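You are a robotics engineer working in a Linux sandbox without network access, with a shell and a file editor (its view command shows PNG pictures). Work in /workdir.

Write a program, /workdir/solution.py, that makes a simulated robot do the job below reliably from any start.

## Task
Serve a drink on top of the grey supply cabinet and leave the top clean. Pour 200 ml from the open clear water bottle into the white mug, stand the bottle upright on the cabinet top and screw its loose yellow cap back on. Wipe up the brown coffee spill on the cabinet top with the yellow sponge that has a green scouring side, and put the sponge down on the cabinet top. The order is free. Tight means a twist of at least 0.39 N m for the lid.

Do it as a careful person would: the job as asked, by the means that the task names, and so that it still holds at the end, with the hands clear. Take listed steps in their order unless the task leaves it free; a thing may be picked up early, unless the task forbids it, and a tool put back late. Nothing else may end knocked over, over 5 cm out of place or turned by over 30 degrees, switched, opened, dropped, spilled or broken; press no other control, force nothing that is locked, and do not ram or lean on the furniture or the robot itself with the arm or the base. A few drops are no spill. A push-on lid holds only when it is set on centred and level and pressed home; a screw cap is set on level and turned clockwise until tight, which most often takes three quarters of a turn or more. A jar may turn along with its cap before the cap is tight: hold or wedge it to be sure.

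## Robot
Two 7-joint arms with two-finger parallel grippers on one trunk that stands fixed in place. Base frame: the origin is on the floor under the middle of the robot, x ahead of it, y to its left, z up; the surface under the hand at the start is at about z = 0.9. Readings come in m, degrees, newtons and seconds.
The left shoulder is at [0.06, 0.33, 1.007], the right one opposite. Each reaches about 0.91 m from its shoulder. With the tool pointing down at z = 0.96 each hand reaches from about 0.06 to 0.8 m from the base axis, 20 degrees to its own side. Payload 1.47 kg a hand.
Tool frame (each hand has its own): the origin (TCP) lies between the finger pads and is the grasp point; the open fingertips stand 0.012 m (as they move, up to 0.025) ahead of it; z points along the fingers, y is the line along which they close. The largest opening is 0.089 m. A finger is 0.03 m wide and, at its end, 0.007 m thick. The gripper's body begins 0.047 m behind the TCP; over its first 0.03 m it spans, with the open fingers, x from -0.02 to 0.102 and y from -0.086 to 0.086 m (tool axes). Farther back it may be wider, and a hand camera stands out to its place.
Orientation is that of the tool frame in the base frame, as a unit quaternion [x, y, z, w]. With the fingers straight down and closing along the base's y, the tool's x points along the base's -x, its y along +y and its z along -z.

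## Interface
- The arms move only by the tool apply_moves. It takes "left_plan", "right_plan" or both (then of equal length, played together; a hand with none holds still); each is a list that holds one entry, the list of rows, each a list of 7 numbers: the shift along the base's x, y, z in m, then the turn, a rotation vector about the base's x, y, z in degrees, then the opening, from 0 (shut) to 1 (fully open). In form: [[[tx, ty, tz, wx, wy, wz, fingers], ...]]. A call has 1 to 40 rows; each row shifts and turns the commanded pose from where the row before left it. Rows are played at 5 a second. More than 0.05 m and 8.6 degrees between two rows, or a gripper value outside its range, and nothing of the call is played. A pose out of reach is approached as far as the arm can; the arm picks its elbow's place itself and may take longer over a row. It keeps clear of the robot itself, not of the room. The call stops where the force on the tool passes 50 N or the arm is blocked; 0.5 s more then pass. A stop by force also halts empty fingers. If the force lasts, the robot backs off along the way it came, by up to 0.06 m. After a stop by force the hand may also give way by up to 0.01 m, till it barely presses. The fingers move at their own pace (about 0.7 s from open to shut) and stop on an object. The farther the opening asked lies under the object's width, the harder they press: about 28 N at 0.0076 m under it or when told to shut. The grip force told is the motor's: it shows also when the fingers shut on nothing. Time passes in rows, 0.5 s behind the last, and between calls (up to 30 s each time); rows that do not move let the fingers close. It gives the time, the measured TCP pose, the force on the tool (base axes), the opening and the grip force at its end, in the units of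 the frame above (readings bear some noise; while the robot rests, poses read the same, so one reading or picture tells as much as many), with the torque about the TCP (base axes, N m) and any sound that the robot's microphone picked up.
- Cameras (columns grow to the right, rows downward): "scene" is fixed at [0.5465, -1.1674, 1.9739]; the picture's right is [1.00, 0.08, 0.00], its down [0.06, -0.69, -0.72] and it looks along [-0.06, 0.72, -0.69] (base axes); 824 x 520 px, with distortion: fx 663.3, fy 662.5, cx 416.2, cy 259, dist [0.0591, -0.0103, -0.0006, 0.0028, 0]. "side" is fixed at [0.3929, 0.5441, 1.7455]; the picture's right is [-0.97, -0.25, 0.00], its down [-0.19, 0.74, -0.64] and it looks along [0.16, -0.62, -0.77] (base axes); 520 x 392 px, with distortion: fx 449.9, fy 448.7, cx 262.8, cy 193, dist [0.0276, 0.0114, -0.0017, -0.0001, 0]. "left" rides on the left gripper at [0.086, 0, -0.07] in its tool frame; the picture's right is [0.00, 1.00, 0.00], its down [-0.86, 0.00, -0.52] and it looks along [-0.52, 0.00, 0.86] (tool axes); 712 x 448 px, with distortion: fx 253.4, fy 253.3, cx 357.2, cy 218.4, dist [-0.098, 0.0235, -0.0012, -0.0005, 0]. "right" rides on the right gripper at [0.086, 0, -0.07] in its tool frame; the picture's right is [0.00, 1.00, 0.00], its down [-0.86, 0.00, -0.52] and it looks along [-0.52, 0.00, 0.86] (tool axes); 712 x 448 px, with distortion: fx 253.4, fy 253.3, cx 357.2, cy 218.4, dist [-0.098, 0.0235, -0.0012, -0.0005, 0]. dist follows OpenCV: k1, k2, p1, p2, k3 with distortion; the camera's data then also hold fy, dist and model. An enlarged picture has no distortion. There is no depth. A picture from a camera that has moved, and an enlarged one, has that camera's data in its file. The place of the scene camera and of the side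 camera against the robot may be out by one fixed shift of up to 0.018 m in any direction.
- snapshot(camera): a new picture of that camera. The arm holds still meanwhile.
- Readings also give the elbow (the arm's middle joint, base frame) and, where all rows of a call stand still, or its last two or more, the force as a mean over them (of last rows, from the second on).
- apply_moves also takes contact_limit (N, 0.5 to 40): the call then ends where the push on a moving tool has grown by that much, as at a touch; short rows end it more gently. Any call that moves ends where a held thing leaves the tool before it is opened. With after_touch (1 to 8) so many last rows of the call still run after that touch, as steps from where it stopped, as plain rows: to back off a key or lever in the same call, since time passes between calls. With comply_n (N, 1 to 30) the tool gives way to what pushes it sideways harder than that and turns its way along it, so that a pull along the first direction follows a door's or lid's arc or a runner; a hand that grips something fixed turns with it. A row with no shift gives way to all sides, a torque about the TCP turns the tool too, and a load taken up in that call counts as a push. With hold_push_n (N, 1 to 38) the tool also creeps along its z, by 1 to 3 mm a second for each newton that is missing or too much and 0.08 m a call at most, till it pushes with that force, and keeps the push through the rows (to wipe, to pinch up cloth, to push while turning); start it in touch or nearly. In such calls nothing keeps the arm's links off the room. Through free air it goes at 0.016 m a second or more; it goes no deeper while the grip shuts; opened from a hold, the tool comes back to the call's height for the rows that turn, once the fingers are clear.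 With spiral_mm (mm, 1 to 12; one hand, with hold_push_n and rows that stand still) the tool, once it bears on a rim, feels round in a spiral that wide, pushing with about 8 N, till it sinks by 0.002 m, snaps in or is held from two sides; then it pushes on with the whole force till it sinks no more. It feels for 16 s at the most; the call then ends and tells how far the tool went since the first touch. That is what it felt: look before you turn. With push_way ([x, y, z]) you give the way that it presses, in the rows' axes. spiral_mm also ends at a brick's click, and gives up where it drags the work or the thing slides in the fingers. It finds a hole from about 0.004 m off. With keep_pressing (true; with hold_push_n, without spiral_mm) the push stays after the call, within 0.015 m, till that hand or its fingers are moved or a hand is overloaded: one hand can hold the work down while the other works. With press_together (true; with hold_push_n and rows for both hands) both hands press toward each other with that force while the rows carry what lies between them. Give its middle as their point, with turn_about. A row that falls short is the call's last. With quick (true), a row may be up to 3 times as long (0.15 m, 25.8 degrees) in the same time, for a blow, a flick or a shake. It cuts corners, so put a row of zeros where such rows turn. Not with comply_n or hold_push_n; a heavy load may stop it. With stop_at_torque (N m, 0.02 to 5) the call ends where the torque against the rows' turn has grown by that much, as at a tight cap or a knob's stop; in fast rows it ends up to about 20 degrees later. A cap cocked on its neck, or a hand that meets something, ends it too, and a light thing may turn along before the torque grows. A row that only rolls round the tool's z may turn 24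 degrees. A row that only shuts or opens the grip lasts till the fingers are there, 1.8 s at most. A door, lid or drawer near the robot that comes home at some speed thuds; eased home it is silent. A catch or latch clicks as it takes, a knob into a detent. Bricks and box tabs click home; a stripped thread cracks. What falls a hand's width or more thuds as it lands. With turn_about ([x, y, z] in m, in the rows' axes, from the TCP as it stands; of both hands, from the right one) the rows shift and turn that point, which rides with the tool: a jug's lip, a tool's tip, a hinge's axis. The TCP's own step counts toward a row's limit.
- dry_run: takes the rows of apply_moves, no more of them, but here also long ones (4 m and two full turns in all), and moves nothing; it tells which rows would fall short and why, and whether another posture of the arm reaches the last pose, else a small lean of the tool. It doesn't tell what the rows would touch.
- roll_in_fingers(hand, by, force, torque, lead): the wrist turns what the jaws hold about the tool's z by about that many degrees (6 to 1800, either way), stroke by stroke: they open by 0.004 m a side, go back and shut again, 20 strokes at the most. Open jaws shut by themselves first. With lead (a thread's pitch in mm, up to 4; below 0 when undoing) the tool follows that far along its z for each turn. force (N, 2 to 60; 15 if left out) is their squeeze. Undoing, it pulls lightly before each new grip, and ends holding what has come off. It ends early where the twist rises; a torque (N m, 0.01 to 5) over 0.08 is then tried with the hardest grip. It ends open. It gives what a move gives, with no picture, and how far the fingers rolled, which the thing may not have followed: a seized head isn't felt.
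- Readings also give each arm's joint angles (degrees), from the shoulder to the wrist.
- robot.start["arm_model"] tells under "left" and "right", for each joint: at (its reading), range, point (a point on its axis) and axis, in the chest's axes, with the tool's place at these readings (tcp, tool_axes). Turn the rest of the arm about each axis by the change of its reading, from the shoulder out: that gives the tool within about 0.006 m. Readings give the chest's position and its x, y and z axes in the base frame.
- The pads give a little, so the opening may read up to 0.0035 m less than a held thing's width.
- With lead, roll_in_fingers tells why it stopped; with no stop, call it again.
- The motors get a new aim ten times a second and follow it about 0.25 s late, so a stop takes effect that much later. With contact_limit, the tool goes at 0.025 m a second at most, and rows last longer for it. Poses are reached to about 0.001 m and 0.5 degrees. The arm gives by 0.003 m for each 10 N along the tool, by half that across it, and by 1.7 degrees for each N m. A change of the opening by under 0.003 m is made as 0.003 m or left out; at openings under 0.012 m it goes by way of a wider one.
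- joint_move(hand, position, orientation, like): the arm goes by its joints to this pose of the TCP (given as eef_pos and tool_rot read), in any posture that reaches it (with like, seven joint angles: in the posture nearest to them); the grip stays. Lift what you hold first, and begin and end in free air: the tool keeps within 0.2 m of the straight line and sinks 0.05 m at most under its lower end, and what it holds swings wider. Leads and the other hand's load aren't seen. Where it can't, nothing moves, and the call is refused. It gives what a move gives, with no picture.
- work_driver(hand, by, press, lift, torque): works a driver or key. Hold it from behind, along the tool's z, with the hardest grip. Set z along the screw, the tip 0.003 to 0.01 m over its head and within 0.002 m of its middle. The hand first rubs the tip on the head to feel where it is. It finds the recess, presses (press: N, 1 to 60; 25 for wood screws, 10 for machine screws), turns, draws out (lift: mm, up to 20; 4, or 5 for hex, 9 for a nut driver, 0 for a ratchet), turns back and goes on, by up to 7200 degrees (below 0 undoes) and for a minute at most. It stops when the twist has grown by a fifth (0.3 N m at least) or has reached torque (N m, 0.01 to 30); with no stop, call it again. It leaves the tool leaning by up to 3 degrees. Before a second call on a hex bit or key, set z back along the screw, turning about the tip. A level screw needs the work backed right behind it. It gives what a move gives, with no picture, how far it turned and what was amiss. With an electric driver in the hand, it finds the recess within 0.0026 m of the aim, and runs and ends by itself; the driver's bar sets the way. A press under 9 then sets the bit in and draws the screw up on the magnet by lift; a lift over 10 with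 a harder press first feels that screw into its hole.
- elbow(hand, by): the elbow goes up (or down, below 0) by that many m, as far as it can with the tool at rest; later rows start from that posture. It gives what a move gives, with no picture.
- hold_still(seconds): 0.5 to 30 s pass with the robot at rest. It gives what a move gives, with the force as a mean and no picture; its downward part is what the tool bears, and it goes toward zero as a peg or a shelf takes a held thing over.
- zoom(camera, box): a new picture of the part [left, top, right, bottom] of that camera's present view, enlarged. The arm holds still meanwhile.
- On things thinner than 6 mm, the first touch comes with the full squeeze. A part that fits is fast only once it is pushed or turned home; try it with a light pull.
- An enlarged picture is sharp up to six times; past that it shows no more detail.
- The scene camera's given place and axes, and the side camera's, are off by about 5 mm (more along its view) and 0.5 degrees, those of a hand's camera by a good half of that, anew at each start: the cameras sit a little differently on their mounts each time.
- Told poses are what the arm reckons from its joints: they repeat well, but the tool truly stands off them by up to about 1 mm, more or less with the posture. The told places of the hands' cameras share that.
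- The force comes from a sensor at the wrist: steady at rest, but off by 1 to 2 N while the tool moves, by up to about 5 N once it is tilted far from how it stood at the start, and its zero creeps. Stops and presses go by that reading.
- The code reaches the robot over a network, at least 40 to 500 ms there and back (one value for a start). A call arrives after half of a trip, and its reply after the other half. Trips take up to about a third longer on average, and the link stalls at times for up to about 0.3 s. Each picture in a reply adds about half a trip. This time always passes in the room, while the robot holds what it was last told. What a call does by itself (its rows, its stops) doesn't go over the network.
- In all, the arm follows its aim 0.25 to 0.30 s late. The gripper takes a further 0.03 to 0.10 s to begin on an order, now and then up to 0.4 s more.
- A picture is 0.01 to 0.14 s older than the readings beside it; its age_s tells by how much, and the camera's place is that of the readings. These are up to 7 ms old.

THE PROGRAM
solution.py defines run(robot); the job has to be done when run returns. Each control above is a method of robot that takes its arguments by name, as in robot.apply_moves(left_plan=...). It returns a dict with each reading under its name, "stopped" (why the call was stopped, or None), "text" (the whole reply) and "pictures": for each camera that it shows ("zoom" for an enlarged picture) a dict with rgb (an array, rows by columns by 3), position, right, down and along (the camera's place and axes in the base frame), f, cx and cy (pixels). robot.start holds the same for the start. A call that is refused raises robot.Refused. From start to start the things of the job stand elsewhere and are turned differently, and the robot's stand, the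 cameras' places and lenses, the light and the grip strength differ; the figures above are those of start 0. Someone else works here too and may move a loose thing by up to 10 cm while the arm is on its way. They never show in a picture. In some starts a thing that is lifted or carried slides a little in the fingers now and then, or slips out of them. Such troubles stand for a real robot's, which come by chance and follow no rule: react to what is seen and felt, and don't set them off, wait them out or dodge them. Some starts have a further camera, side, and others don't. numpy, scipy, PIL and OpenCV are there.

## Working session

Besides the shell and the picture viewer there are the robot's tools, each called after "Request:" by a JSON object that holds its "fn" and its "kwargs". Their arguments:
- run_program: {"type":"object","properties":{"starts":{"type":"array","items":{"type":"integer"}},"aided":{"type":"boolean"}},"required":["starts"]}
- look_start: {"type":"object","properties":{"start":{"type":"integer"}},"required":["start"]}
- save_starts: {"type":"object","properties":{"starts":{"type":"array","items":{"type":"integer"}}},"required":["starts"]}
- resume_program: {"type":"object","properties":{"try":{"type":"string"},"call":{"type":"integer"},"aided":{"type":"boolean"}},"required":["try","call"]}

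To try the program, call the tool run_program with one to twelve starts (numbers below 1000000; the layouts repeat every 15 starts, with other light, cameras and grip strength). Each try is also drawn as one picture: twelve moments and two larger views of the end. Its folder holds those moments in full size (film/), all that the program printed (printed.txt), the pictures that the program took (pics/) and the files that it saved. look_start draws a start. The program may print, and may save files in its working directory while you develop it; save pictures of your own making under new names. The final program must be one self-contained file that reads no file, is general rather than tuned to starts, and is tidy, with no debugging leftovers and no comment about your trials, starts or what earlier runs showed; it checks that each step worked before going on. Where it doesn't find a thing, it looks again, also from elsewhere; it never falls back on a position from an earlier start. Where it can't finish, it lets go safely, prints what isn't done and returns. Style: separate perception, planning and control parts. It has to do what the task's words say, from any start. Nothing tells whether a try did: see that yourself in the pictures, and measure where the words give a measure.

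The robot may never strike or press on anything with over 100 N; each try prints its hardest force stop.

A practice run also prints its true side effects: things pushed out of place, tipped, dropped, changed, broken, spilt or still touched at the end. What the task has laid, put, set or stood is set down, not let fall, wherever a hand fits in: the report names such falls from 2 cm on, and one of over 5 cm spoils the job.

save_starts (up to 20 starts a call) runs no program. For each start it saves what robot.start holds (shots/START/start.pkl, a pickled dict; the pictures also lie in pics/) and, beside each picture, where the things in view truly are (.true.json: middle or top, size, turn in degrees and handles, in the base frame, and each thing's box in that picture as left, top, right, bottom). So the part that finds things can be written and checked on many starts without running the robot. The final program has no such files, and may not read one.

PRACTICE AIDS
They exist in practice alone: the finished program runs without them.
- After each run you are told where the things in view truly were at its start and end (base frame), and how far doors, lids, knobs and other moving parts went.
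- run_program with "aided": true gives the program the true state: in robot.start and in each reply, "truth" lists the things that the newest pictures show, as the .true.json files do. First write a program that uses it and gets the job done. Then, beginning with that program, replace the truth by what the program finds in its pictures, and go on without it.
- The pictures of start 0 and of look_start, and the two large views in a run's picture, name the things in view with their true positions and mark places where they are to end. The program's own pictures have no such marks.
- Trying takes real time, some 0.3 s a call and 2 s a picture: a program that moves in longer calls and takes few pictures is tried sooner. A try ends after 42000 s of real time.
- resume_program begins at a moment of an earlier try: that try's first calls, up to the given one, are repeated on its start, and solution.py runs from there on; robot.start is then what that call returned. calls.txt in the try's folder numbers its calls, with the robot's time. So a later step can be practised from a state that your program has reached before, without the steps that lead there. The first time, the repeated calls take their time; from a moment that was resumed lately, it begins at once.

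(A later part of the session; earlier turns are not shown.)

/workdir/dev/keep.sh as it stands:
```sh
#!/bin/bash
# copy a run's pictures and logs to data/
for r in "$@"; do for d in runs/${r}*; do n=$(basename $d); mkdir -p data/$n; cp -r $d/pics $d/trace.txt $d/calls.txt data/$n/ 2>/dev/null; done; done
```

Request:
{"fn": "run_program", "kwargs": {"starts": [120,121,122,123,124,125,126,127,128,129,130,131], "aided": false}}

```text
start 120: the program ran to its end; ended at 411 s after 290 calls; force stops 0; side effects: none; picture: runs/039_start120/film.png
truly, at the start (base frame, m): water bottle middle [0.696, -0.046, 1.006], turned 36.0 degrees; mug middle [0.527, 0.111, 0.947], turned 98.0 degrees; supply cabinet top top [0.523, -0.18, 0.9], turned -90.0 degrees; sponge middle [0.397, 0.094, 0.916]; spray bottle trigger middle [0.62, 0.147, 1.125], turned to -0.0 degrees (shut 0.0, open 20.0); spray bottle middle [0.62, 0.11, 1.035], turned -90.0 degrees; lid middle [0.43, -0.12, 0.906], turned 90.0 degrees
truly, at the end (base frame, m): water bottle middle [0.436, 0.03, 1.006], turned 75.0 degrees; mug middle [0.527, 0.111, 0.947], turned 98.0 degrees; supply cabinet top top [0.523, -0.18, 0.9], turned -90.0 degrees; sponge middle [0.367, 0.095, 0.916]; lid middle [0.436, 0.03, 1.11], turned 149.0 degrees; spray bottle trigger middle [0.62, 0.147, 1.125], turned to -0.0 degrees (shut 0.0, open 20.0); dust cloth middle [0.519, -0.349, 0.903], its own corners [[0.674, -0.508, 0.903], [0.677, -0.205, 0.903], [0.373, -0.197, 0.904], [0.371, -0.499, 0.904]], 100% lying open
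truly, parts that move: spray bottle trigger turns from 0 (shut) to 20 (open) degrees: -0 at the start, -0 to -0 on the way, -0 at the end
Trouble in screwing the cap on: the cap has slid in the fingers.
Done: the top is clean, the mug holds 199 ml, and the cap came tight at 0.57 N m after 219 degrees.

start 121: the program ran to its end; ended at 416 s after 236 calls; force stops 0; side effects: none; picture: runs/039_start121/film.png
truly, at the start (base frame, m): water bottle middle [0.537, -0.092, 1.006], turned 162.0 degrees; mug middle [0.501, 0.105, 0.947], turned 88.0 degrees; supply cabinet top top [0.523, -0.18, 0.9], turned -90.0 degrees; sponge middle [0.4, 0.11, 0.916]; lid middle [0.43, -0.12, 0.906], turned 90.0 degrees; spray bottle trigger middle [0.62, 0.147, 1.125], turned to -0.0 degrees (shut 0.0, open 20.0); dust cloth middle [0.519, -0.349, 0.903], its own corners [[0.674, -0.508, 0.903], [0.677, -0.205, 0.903], [0.373, -0.197, 0.904], [0.371, -0.499, 0.904]], 100% lying open; spray bottle middle [0.62, 0.11, 1.035], turned -90.0 degrees
truly, at the end (base frame, m): water bottle middle [0.349, 0.0, 1.006], turned 175.0 degrees; mug middle [0.501, 0.105, 0.947], turned 88.0 degrees; supply cabinet top top [0.523, -0.18, 0.9], turned -90.0 degrees; sponge middle [0.385, 0.113, 0.916]; lid middle [0.349, 0.0, 1.11], turned 51.0 degrees; spray bottle trigger middle [0.62, 0.147, 1.125], turned to -0.0 degrees (shut 0.0, open 20.0); dust cloth middle [0.519, -0.349, 0.903], its own corners [[0.674, -0.508, 0.903], [0.677, -0.205, 0.903], [0.373, -0.197, 0.904], [0.371, -0.499, 0.904]], 100% lying open
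truly, parts that move: spray bottle trigger turns from 0 (shut) to 20 (open) degrees: -0 at the start, -0 to -0 on the way, -0 at the end
Done: the top is clean, the mug holds 206 ml, and the cap came tight at 0.57 N m after 225 degrees.

start 122: the program ran to its end; ended at 354 s after 266 calls; force stops 0; side effects: none; picture: runs/039_start122/film.png
truly, at the start (base frame, m): water bottle middle [0.691, -0.049, 1.006], turned 106.0 degrees; mug middle [0.576, -0.058, 0.947], turned 93.0 degrees; supply cabinet top top [0.523, -0.18, 0.9], turned -90.0 degrees; sponge middle [0.388, 0.1, 0.916]; spray bottle trigger middle [0.62, 0.147, 1.125], turned to -0.0 degrees (shut 0.0, open 20.0); spray bottle middle [0.62, 0.11, 1.035], turned -90.0 degrees; lid middle [0.43, -0.12, 0.906], turned 90.0 degrees
truly, at the end (base frame, m): water bottle middle [0.42, 0.013, 1.006], turned 130.0 degrees; mug middle [0.576, -0.058, 0.947], turned 93.0 degrees; supply cabinet top top [0.523, -0.18, 0.9], turned -90.0 degrees; sponge middle [0.381, 0.107, 0.916]; lid middle [0.42, 0.013, 1.11], turned 78.0 degrees; spray bottle trigger middle [0.62, 0.147, 1.125], turned to -0.0 degrees (shut 0.0, open 20.0); dust cloth middle [0.519, -0.349, 0.903], its own corners [[0.674, -0.508, 0.903], [0.677, -0.205, 0.903], [0.373, -0.197, 0.904], [0.371, -0.499, 0.904]], 100% lying open
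truly, parts that move: spray bottle trigger turns from 0 (shut) to 20 (open) degrees: -0 at the start, -0 to -0 on the way, -0 at the end
Done: the top is clean, the mug holds 197 ml, and the cap came tight at 0.57 N m after 219 degrees.

start 123: the program ran to its end; ended at 448 s after 258 calls; force stops 0; side effects: none; picture: runs/039_start123/film.png
truly, at the start (base frame, m): water bottle middle [0.559, -0.098, 1.006], turned -87.0 degrees; mug middle [0.711, -0.028, 0.947], turned 79.0 degrees; supply cabinet top top [0.573, -0.18, 0.9], turned -90.0 degrees; sponge middle [0.449, 0.095, 0.916]; lid middle [0.48, -0.12, 0.906], turned 90.0 degrees; spray bottle trigger middle [0.67, 0.147, 1.125], turned to -0.0 degrees (shut 0.0, open 20.0)
truly, at the end (base frame, m): water bottle middle [0.393, 0.0, 1.006], turned -58.0 degrees; mug middle [0.711, -0.028, 0.947], turned 79.0 degrees; supply cabinet top top [0.573, -0.18, 0.9], turned -90.0 degrees; sponge middle [0.446, 0.104, 0.916]; lid middle [0.393, 0.0, 1.11], turned 68.0 degrees; spray bottle trigger middle [0.67, 0.147, 1.125], turned to -0.0 degrees (shut 0.0, open 20.0)
truly, parts that move: spray bottle trigger turns from 0 (shut) to 20 (open) degrees: -0 at the start, -0 to -0 on the way, -0 at the end
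Done: the top is clean, the mug holds 195 ml, and the cap came tight at 0.57 N m after 218 degrees.

start 124: the program ran to its end; ended at 405 s after 258 calls; force stops 0; side effects: none; picture: runs/039_start124/film.png
truly, at the start (base frame, m): water bottle middle [0.556, -0.09, 1.006], turned -102.0 degrees; mug middle [0.737, -0.064, 0.947], turned 7.0 degrees; supply cabinet top top [0.573, -0.18, 0.9], turned -90.0 degrees; sponge middle [0.449, 0.124, 0.916]; spray bottle trigger middle [0.67, 0.147, 1.125], turned to -0.0 degrees (shut 0.0, open 20.0); lid middle [0.48, -0.12, 0.906], turned 90.0 degrees; spray bottle middle [0.67, 0.11, 1.035], turned -90.0 degrees; dust cloth middle [0.569, -0.349, 0.903], its own corners [[0.725, -0.507, 0.903], [0.727, -0.205, 0.903], [0.423, -0.197, 0.904], [0.421, -0.499, 0.904]], 100% lying open
truly, at the end (base frame, m): water bottle middle [0.396, 0.003, 1.006], turned -80.0 degrees; mug middle [0.737, -0.064, 0.947], turned 7.0 degrees; supply cabinet top top [0.573, -0.18, 0.9], turned -90.0 degrees; sponge middle [0.434, 0.114, 0.916]; lid middle [0.396, 0.003, 1.11], turned 66.0 degrees; spray bottle trigger middle [0.67, 0.147, 1.125], turned to -0.0 degrees (shut 0.0, open 20.0)
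truly, parts that move: spray bottle trigger turns from 0 (shut) to 20 (open) degrees: -0 at the start, -0 to -0 on the way, -0 at the end
Done: the top is clean, the mug holds 199 ml, and the cap came tight at 0.57 N m after 220 degrees.

start 125: the program ran to its end; ended at 344 s after 231 calls; force stops 0; side effects: none; picture: runs/039_start125/film.png
truly, at the start (base frame, m): water bottle middle [0.555, -0.19, 1.006], turned 52.0 degrees; mug middle [0.53, -0.012, 0.947], turned 90.0 degrees; supply cabinet top top [0.523, -0.23, 0.9], turned -90.0 degrees; sponge middle [0.381, 0.065, 0.916]; spray bottle trigger middle [0.62, 0.097, 1.125], turned to -0.0 degrees (shut 0.0, open 20.0); spray bottle middle [0.62, 0.06, 1.035], turned -90.0 degrees; lid middle [0.43, -0.17, 0.906], turned 90.0 degrees; dust cloth middle [0.519, -0.399, 0.903], its own corners [[0.674, -0.558, 0.903], [0.677, -0.255, 0.903], [0.373, -0.247, 0.904], [0.371, -0.549, 0.904]], 100% lying open
truly, at the end (base frame, m): water bottle middle [0.359, -0.047, 1.006], turned 75.0 degrees; mug middle [0.53, -0.012, 0.947], turned 90.0 degrees; supply cabinet top top [0.523, -0.23, 0.9], turned -90.0 degrees; sponge middle [0.38, 0.06, 0.916]; lid middle [0.359, -0.047, 1.11], turned 43.0 degrees; spray bottle trigger middle [0.62, 0.097, 1.125], turned to -0.0 degrees (shut 0.0, open 20.0); dust cloth middle [0.519, -0.399, 0.903], its own corners [[0.674, -0.558, 0.903], [0.677, -0.255, 0.903], [0.373, -0.247, 0.904], [0.371, -0.549, 0.904]], 100% lying open
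truly, parts that move: spray bottle trigger turns from 0 (shut) to 20 (open) degrees: -0 at the start, -0 to -0 on the way, -0 at the end
Done: the top is clean, the mug holds 199 ml, and the cap came tight at 0.57 N m after 272 degrees.

start 126: the program ran to its end; ended at 399 s after 283 calls; force stops 0; side effects: none; picture: runs/039_start126/film.png
truly, at the start (base frame, m): water bottle middle [0.513, -0.129, 1.006], turned 38.0 degrees; mug middle [0.682, -0.044, 0.947], turned -95.0 degrees; supply cabinet top top [0.523, -0.18, 0.9], turned -90.0 degrees; sponge middle [0.4, 0.11, 0.916]; spray bottle trigger middle [0.62, 0.147, 1.125], turned to -0.0 degrees (shut 0.0, open 20.0); lid middle [0.43, -0.12, 0.906], turned 90.0 degrees; spray bottle middle [0.62, 0.11, 1.035], turned -90.0 degrees; dust cloth middle [0.519, -0.349, 0.903], its own corners [[0.674, -0.508, 0.903], [0.677, -0.205, 0.903], [0.373, -0.197, 0.904], [0.371, -0.499, 0.904]], 100% lying open
truly, at the end (base frame, m): water bottle middle [0.344, -0.007, 1.006], turned 43.0 degrees; mug middle [0.682, -0.044, 0.947], turned -95.0 degrees; supply cabinet top top [0.523, -0.18, 0.9], turned -90.0 degrees; sponge middle [0.38, 0.104, 0.916]; lid middle [0.344, -0.007, 1.11], turned 39.0 degrees; spray bottle trigger middle [0.62, 0.147, 1.125], turned to -0.0 degrees (shut 0.0, open 20.0); dust cloth middle [0.519, -0.349, 0.903], its own corners [[0.674, -0.508, 0.903], [0.677, -0.205, 0.903], [0.373, -0.197, 0.904], [0.371, -0.499, 0.904]], 100% lying open
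truly, parts that move: spray bottle trigger turns from 0 (shut) to 20 (open) degrees: -0 at the start, -0 to -0 on the way, -0 at the end
Done: the top is clean, the mug holds 202 ml, and the cap came tight at 0.57 N m after 273 degrees.

start 127: the program ran to its end; ended at 370 s after 269 calls; force stops 0; side effects: none; picture: runs/039_start127/film.png
truly, at the start (base frame, m): water bottle middle [0.677, -0.079, 1.006], turned -11.0 degrees; mug middle [0.56, -0.03, 0.947], turned -57.0 degrees; supply cabinet top top [0.523, -0.18, 0.9], turned -90.0 degrees; sponge middle [0.406, 0.1, 0.916]; spray bottle trigger middle [0.62, 0.147, 1.125], turned to -0.0 degrees (shut 0.0, open 20.0); spray bottle middle [0.62, 0.11, 1.035], turned -90.0 degrees; lid middle [0.43, -0.12, 0.906], turned 90.0 degrees; dust cloth middle [0.519, -0.349, 0.903], its own corners [[0.675, -0.507, 0.903], [0.677, -0.205, 0.903], [0.373, -0.197, 0.904], [0.371, -0.499, 0.904]], 100% lying open
truly, at the end (base frame, m): water bottle middle [0.35, -0.002, 1.006], turned 5.0 degrees; mug middle [0.56, -0.03, 0.947], turned -57.0 degrees; supply cabinet top top [0.523, -0.18, 0.9], turned -90.0 degrees; sponge middle [0.387, 0.107, 0.916]; lid middle [0.35, -0.002, 1.11], turned 63.0 degrees; spray bottle trigger middle [0.62, 0.147, 1.125], turned to -0.0 degrees (shut 0.0, open 20.0); dust cloth middle [0.519, -0.349, 0.903], its own corners [[0.675, -0.507, 0.903], [0.677, -0.205, 0.903], [0.373, -0.197, 0.904], [0.371, -0.499, 0.904]], 100% lying open
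truly, parts that move: spray bottle trigger turns from 0 (shut) to 20 (open) degrees: -0 at the start, -0 to -0 on the way, -0 at the end
Done: the top is clean, the mug holds 199 ml, and the cap came tight at 0.57 N m after 221 degrees.

start 128: the program ran to its end; ended at 355 s after 261 calls; force stops 0; side effects: none; picture: runs/039_start128/film.png
truly, at the start (base frame, m): water bottle middle [0.333, -0.136, 1.006], turned -175.0 degrees; mug middle [0.68, -0.098, 0.947], turned -85.0 degrees; supply cabinet top top [0.523, -0.23, 0.9], turned -90.0 degrees; sponge middle [0.394, 0.064, 0.916]; spray bottle trigger middle [0.62, 0.097, 1.125], turned to -0.0 degrees (shut 0.0, open 20.0); spray bottle middle [0.62, 0.06, 1.035], turned -90.0 degrees; lid middle [0.43, -0.17, 0.906], turned 90.0 degrees
truly, at the end (base frame, m): water bottle middle [0.45, -0.032, 1.006], turned 180.0 degrees; mug middle [0.68, -0.098, 0.947], turned -85.0 degrees; supply cabinet top top [0.523, -0.23, 0.9], turned -90.0 degrees; sponge middle [0.396, 0.061, 0.916]; lid middle [0.45, -0.032, 1.11], turned 45.0 degrees; spray bottle trigger middle [0.62, 0.097, 1.125], turned to -0.0 degrees (shut 0.0, open 20.0); dust cloth middle [0.519, -0.399, 0.903], its own corners [[0.675, -0.557, 0.903], [0.677, -0.255, 0.903], [0.373, -0.247, 0.904], [0.371, -0.549, 0.904]], 100% lying open
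truly, parts that move: spray bottle trigger turns from 0 (shut) to 20 (open) degrees: -0 at the start, -0 to -0 on the way, -0 at the end
Done: the top is clean, the mug holds 204 ml, and the cap came tight at 0.57 N m after 220 degrees.

start 129: the program ran to its end; ended at 419 s after 219 calls; force stops 0; side effects: none; picture: runs/039_start129/film.png
truly, at the start (base frame, m): water bottle middle [0.634, -0.135, 1.006], turned -112.0 degrees; mug middle [0.58, 0.038, 0.947], turned 90.0 degrees; supply cabinet top top [0.573, -0.18, 0.9], turned -90.0 degrees; sponge middle [0.45, 0.11, 0.916]; spray bottle trigger middle [0.67, 0.147, 1.125], turned to -0.0 degrees (shut 0.0, open 20.0); lid middle [0.48, -0.12, 0.906], turned 90.0 degrees; spray bottle middle [0.67, 0.11, 1.035], turned -90.0 degrees; dust cloth middle [0.569, -0.349, 0.903], its own corners [[0.724, -0.508, 0.903], [0.727, -0.205, 0.903], [0.423, -0.197, 0.904], [0.421, -0.499, 0.904]], 100% lying open
truly, at the end (base frame, m): water bottle middle [0.399, -0.009, 1.006], turned -78.0 degrees; mug middle [0.58, 0.038, 0.947], turned 90.0 degrees; supply cabinet top top [0.573, -0.18, 0.9], turned -90.0 degrees; sponge middle [0.447, 0.111, 0.916]; lid middle [0.399, -0.009, 1.11], turned 67.0 degrees; spray bottle trigger middle [0.67, 0.147, 1.125], turned to -0.0 degrees (shut 0.0, open 20.0)
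truly, parts that move: spray bottle trigger turns from 0 (shut) to 20 (open) degrees: -0 at the start, -0 to -0 on the way, -0 at the end
Done: the top is clean, the mug holds 197 ml, and the cap came tight at 0.57 N m after 219 degrees.

start 130: the program ran to its end; ended at 336 s after 232 calls; force stops 0; side effects: none; picture: runs/039_start130/film.png
truly, at the start (base frame, m): water bottle middle [0.698, -0.164, 1.006], turned -178.0 degrees; mug middle [0.52, 0.087, 0.947], turned 92.0 degrees; supply cabinet top top [0.523, -0.23, 0.9], turned -90.0 degrees; sponge middle [0.4, 0.06, 0.916]; spray bottle trigger middle [0.62, 0.097, 1.125], turned to -0.0 degrees (shut 0.0, open 20.0); lid middle [0.43, -0.17, 0.906], turned 90.0 degrees
truly, at the end (base frame, m): water bottle middle [0.352, -0.048, 1.006], turned -81.0 degrees; mug middle [0.52, 0.087, 0.947], turned 92.0 degrees; supply cabinet top top [0.523, -0.23, 0.9], turned -90.0 degrees; sponge middle [0.396, 0.061, 0.916]; lid middle [0.352, -0.048, 1.11], turned 58.0 degrees; spray bottle trigger middle [0.62, 0.097, 1.125], turned to -0.0 degrees (shut 0.0, open 20.0); dust cloth middle [0.519, -0.399, 0.903], its own corners [[0.675, -0.557, 0.903], [0.677, -0.255, 0.903], [0.373, -0.247, 0.904], [0.371, -0.549, 0.904]], 100% lying open
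truly, parts that move: spray bottle trigger turns from 0 (shut) to 20 (open) degrees: -0 at the start, -0 to -0 on the way, -0 at the end
Done: the top is clean, the mug holds 204 ml, and the cap came tight at 0.57 N m after 220 degrees.

start 131: the program ran to its end; ended at 348 s after 244 calls; force stops 0; side effects: none; picture: runs/039_start131/film.png
truly, at the start (base frame, m): water bottle middle [0.503, -0.09, 1.006], turned 70.0 degrees; mug middle [0.6, 0.035, 0.947], turned 161.0 degrees; supply cabinet top top [0.523, -0.13, 0.9], turned -90.0 degrees; sponge middle [0.4, 0.16, 0.916]; lid middle [0.43, -0.07, 0.906], turned 90.0 degrees; spray bottle trigger middle [0.62, 0.197, 1.125], turned to -0.0 degrees (shut 0.0, open 20.0); dust cloth middle [0.519, -0.299, 0.903], its own corners [[0.675, -0.457, 0.903], [0.677, -0.155, 0.903], [0.373, -0.147, 0.904], [0.371, -0.449, 0.904]], 100% lying open; spray bottle middle [0.62, 0.16, 1.035], turned -90.0 degrees
truly, at the end (base frame, m): water bottle middle [0.347, 0.052, 1.006], turned 79.0 degrees; mug middle [0.6, 0.035, 0.947], turned 161.0 degrees; supply cabinet top top [0.523, -0.13, 0.9], turned -90.0 degrees; sponge middle [0.398, 0.159, 0.916]; lid middle [0.347, 0.052, 1.11], turned 54.0 degrees; spray bottle trigger middle [0.62, 0.197, 1.125], turned to -0.0 degrees (shut 0.0, open 20.0); dust cloth middle [0.519, -0.299, 0.903], its own corners [[0.675, -0.457, 0.903], [0.677, -0.155, 0.903], [0.373, -0.147, 0.904], [0.371, -0.449, 0.904]], 100% lying open
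truly, parts that move: spray bottle trigger turns from 0 (shut) to 20 (open) degrees: -0 at the start, -0 to -0 on the way, -0 at the end
Done: the top is clean, the mug holds 199 ml, and the cap came tight at 0.57 N m after 235 degrees.
```

```bash
cd /workdir; dev/keep.sh 039 2>&1 | tail -2; cat dev/ends.py; python dev/ends.py 039; ls runs/039_start120 runs/039_start120/film
```

```text
import sys,glob,cv2,numpy as np
ims=[]
for d in sorted(glob.glob(f'/workdir/runs/{sys.argv[1]}_start*'),key=lambda d:int(d.split('start')[1])):
    i=cv2.imread(sorted(glob.glob(d+'/film/*.png'))[-1]); h,w=i.shape[:2]
    i=cv2.resize(i[int(h*.28):,int(w*.1):int(w*.75)],(400,280),interpolation=cv2.INTER_CUBIC); i=cv2.convertScaleAbs(i,alpha=1.4)
    cv2.putText(i,d.split('start')[1],(5,20),0,.7,(0,255,255),2); ims.append(i)
ims+=[0*ims[0]]*(-len(ims)%4)
cv2.imwrite('/workdir/view/a.png',np.vstack([np.hstack(ims[k:k+4]) for k in range(0,len(ims),4)]))
runs/039_start120:
calls.txt
film
film.png
pics
printed.txt
solution.py

runs/039_start120/film:
00_0s.png
01_21s.png
02_49s.png
03_69s.png
04_99s.png
05_116s.png
06_148s.png
07_181s.png
08_230s.png
09_275s.png
10_344s.png
11_411s.png
```

View /workdir/view/a.png

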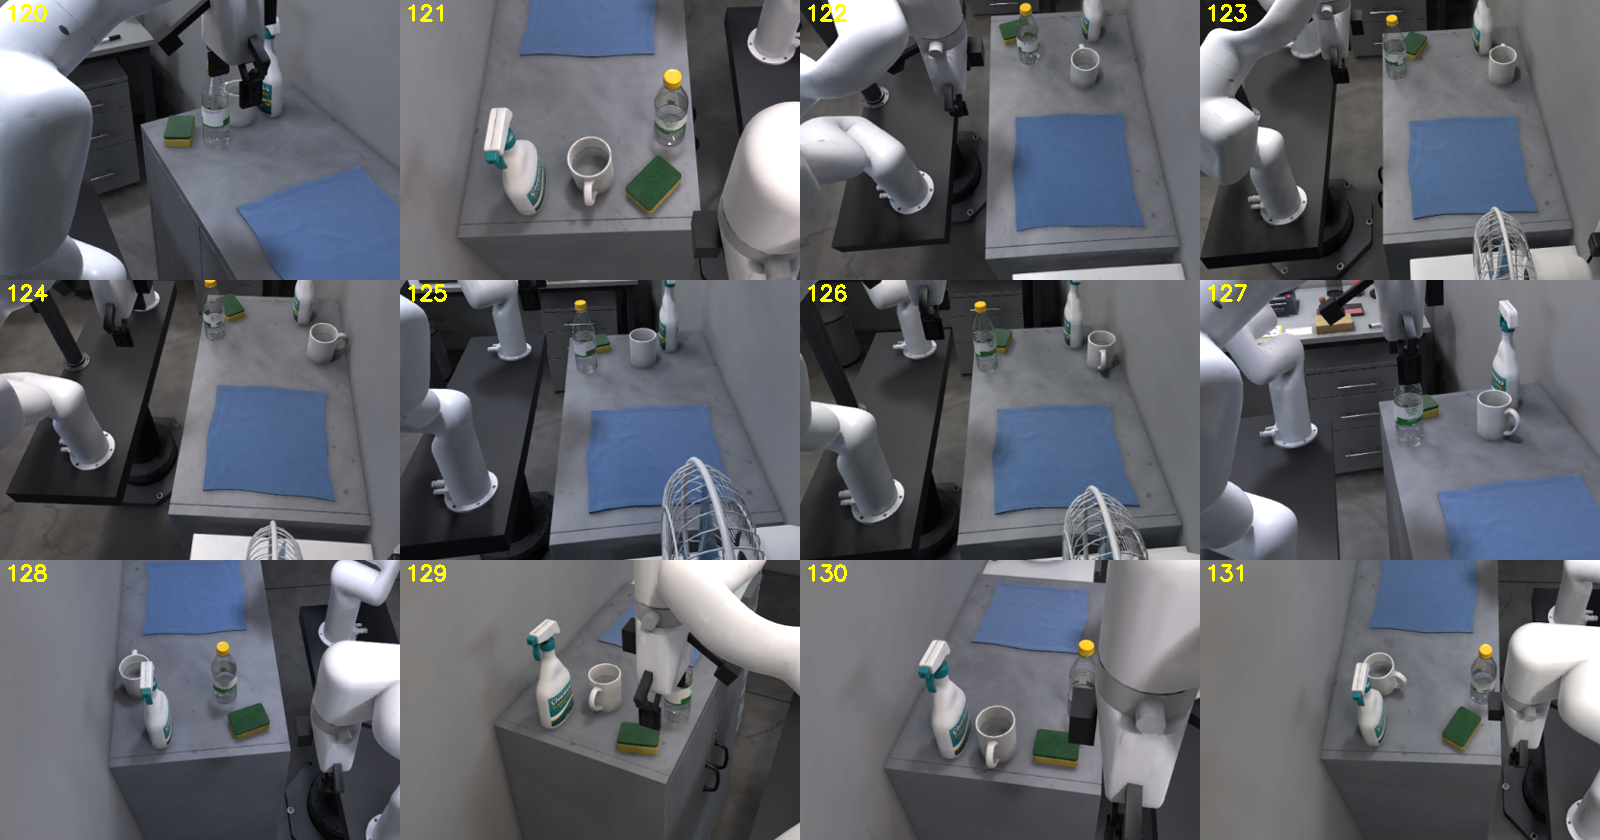

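View /workdir/runs/039_start120/film.png

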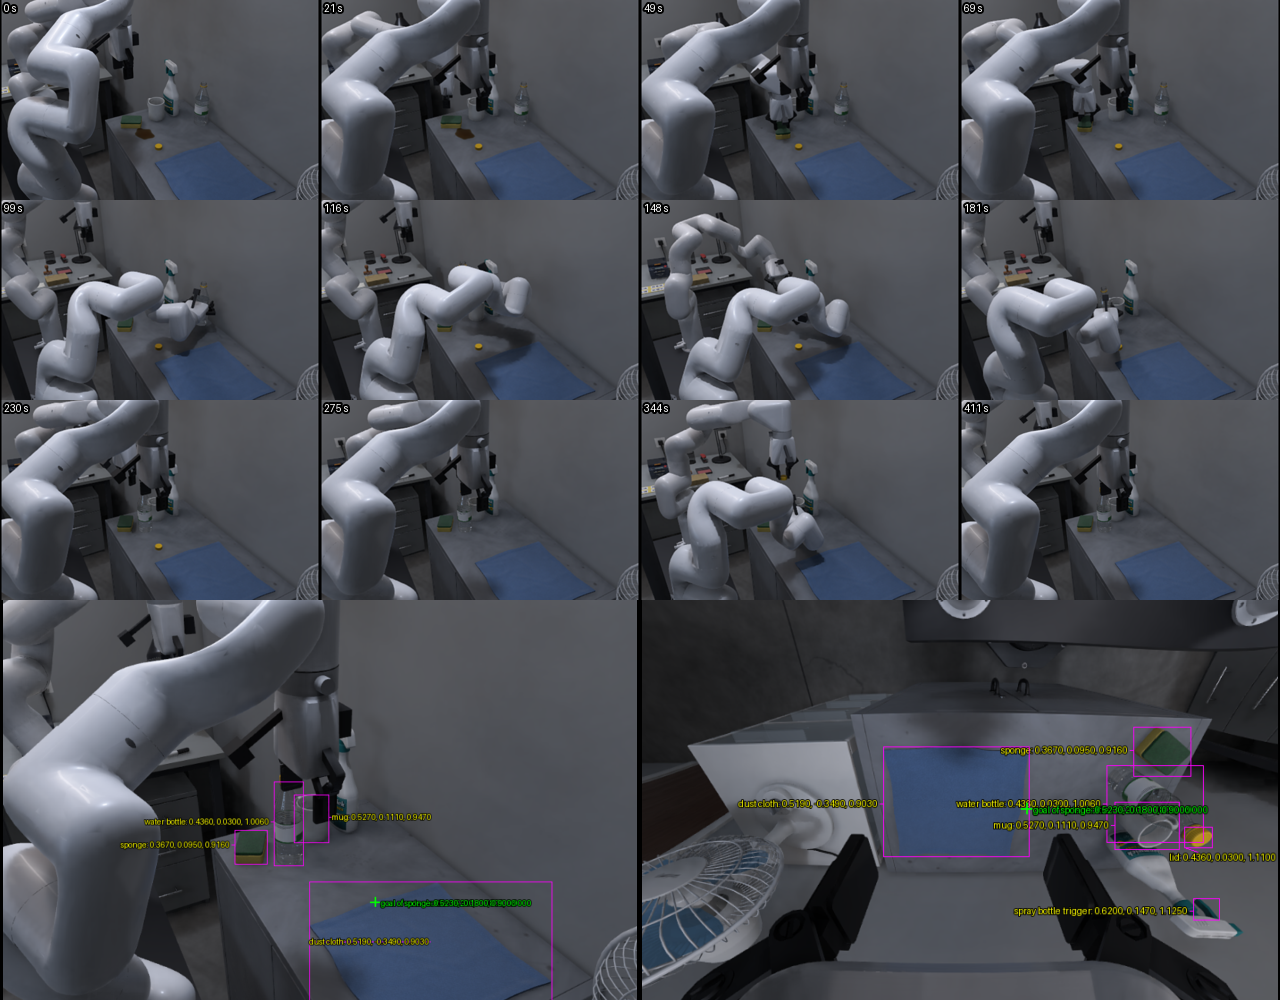

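```bash
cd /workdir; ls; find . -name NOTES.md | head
```

```text
NOTES.md
data
dev
keep
pics
runs
shots
solution.py
start0
view
./NOTES.md
```

```bash
cd /workdir; ls runs/039_start129/pics | grep png | tail -12; tail -15 runs/039_start129/calls.txt; ls runs/039_start129/pics | grep png | wc -l; cat runs/039_start129/pics/$(ls runs/039_start129/pics | grep json | tail -1)
```

```text
202_zoom.png
207_zoom.png
216_left.png
217_right.png
218_zoom.png
221_zoom.png
225_right.png
226_zoom.png
228_zoom.png
240_zoom.png
249_left.png
250_right.png
205 393.6 s dry_run
206 396.7 s apply_moves
207 398.5 s apply_moves
208 400.8 s apply_moves
209 401.3 s dry_run
210 403.4 s apply_moves
211 404.0 s dry_run
212 408.0 s apply_moves
213 408.5 s snapshot
214 409.3 s snapshot
215 410.6 s dry_run
216 413.4 s apply_moves
217 416.1 s apply_moves
218 416.6 s dry_run
219 418.7 s apply_moves
75
{"position": [0.264, -0.1818, 1.348], "right": [-0.0005, 1.0, -0.0009], "down": [0.8552, 0.0009, 0.5183], "along": [0.5183, -0.0006, -0.8552], "f": 253.4, "cx": 357.2, "cy": 218.4, "fy": 253.3, "dist": [-0.098, 0.0235, -0.0012, -0.0005, 0], "model": "radial", "age_s": 0.042}
```

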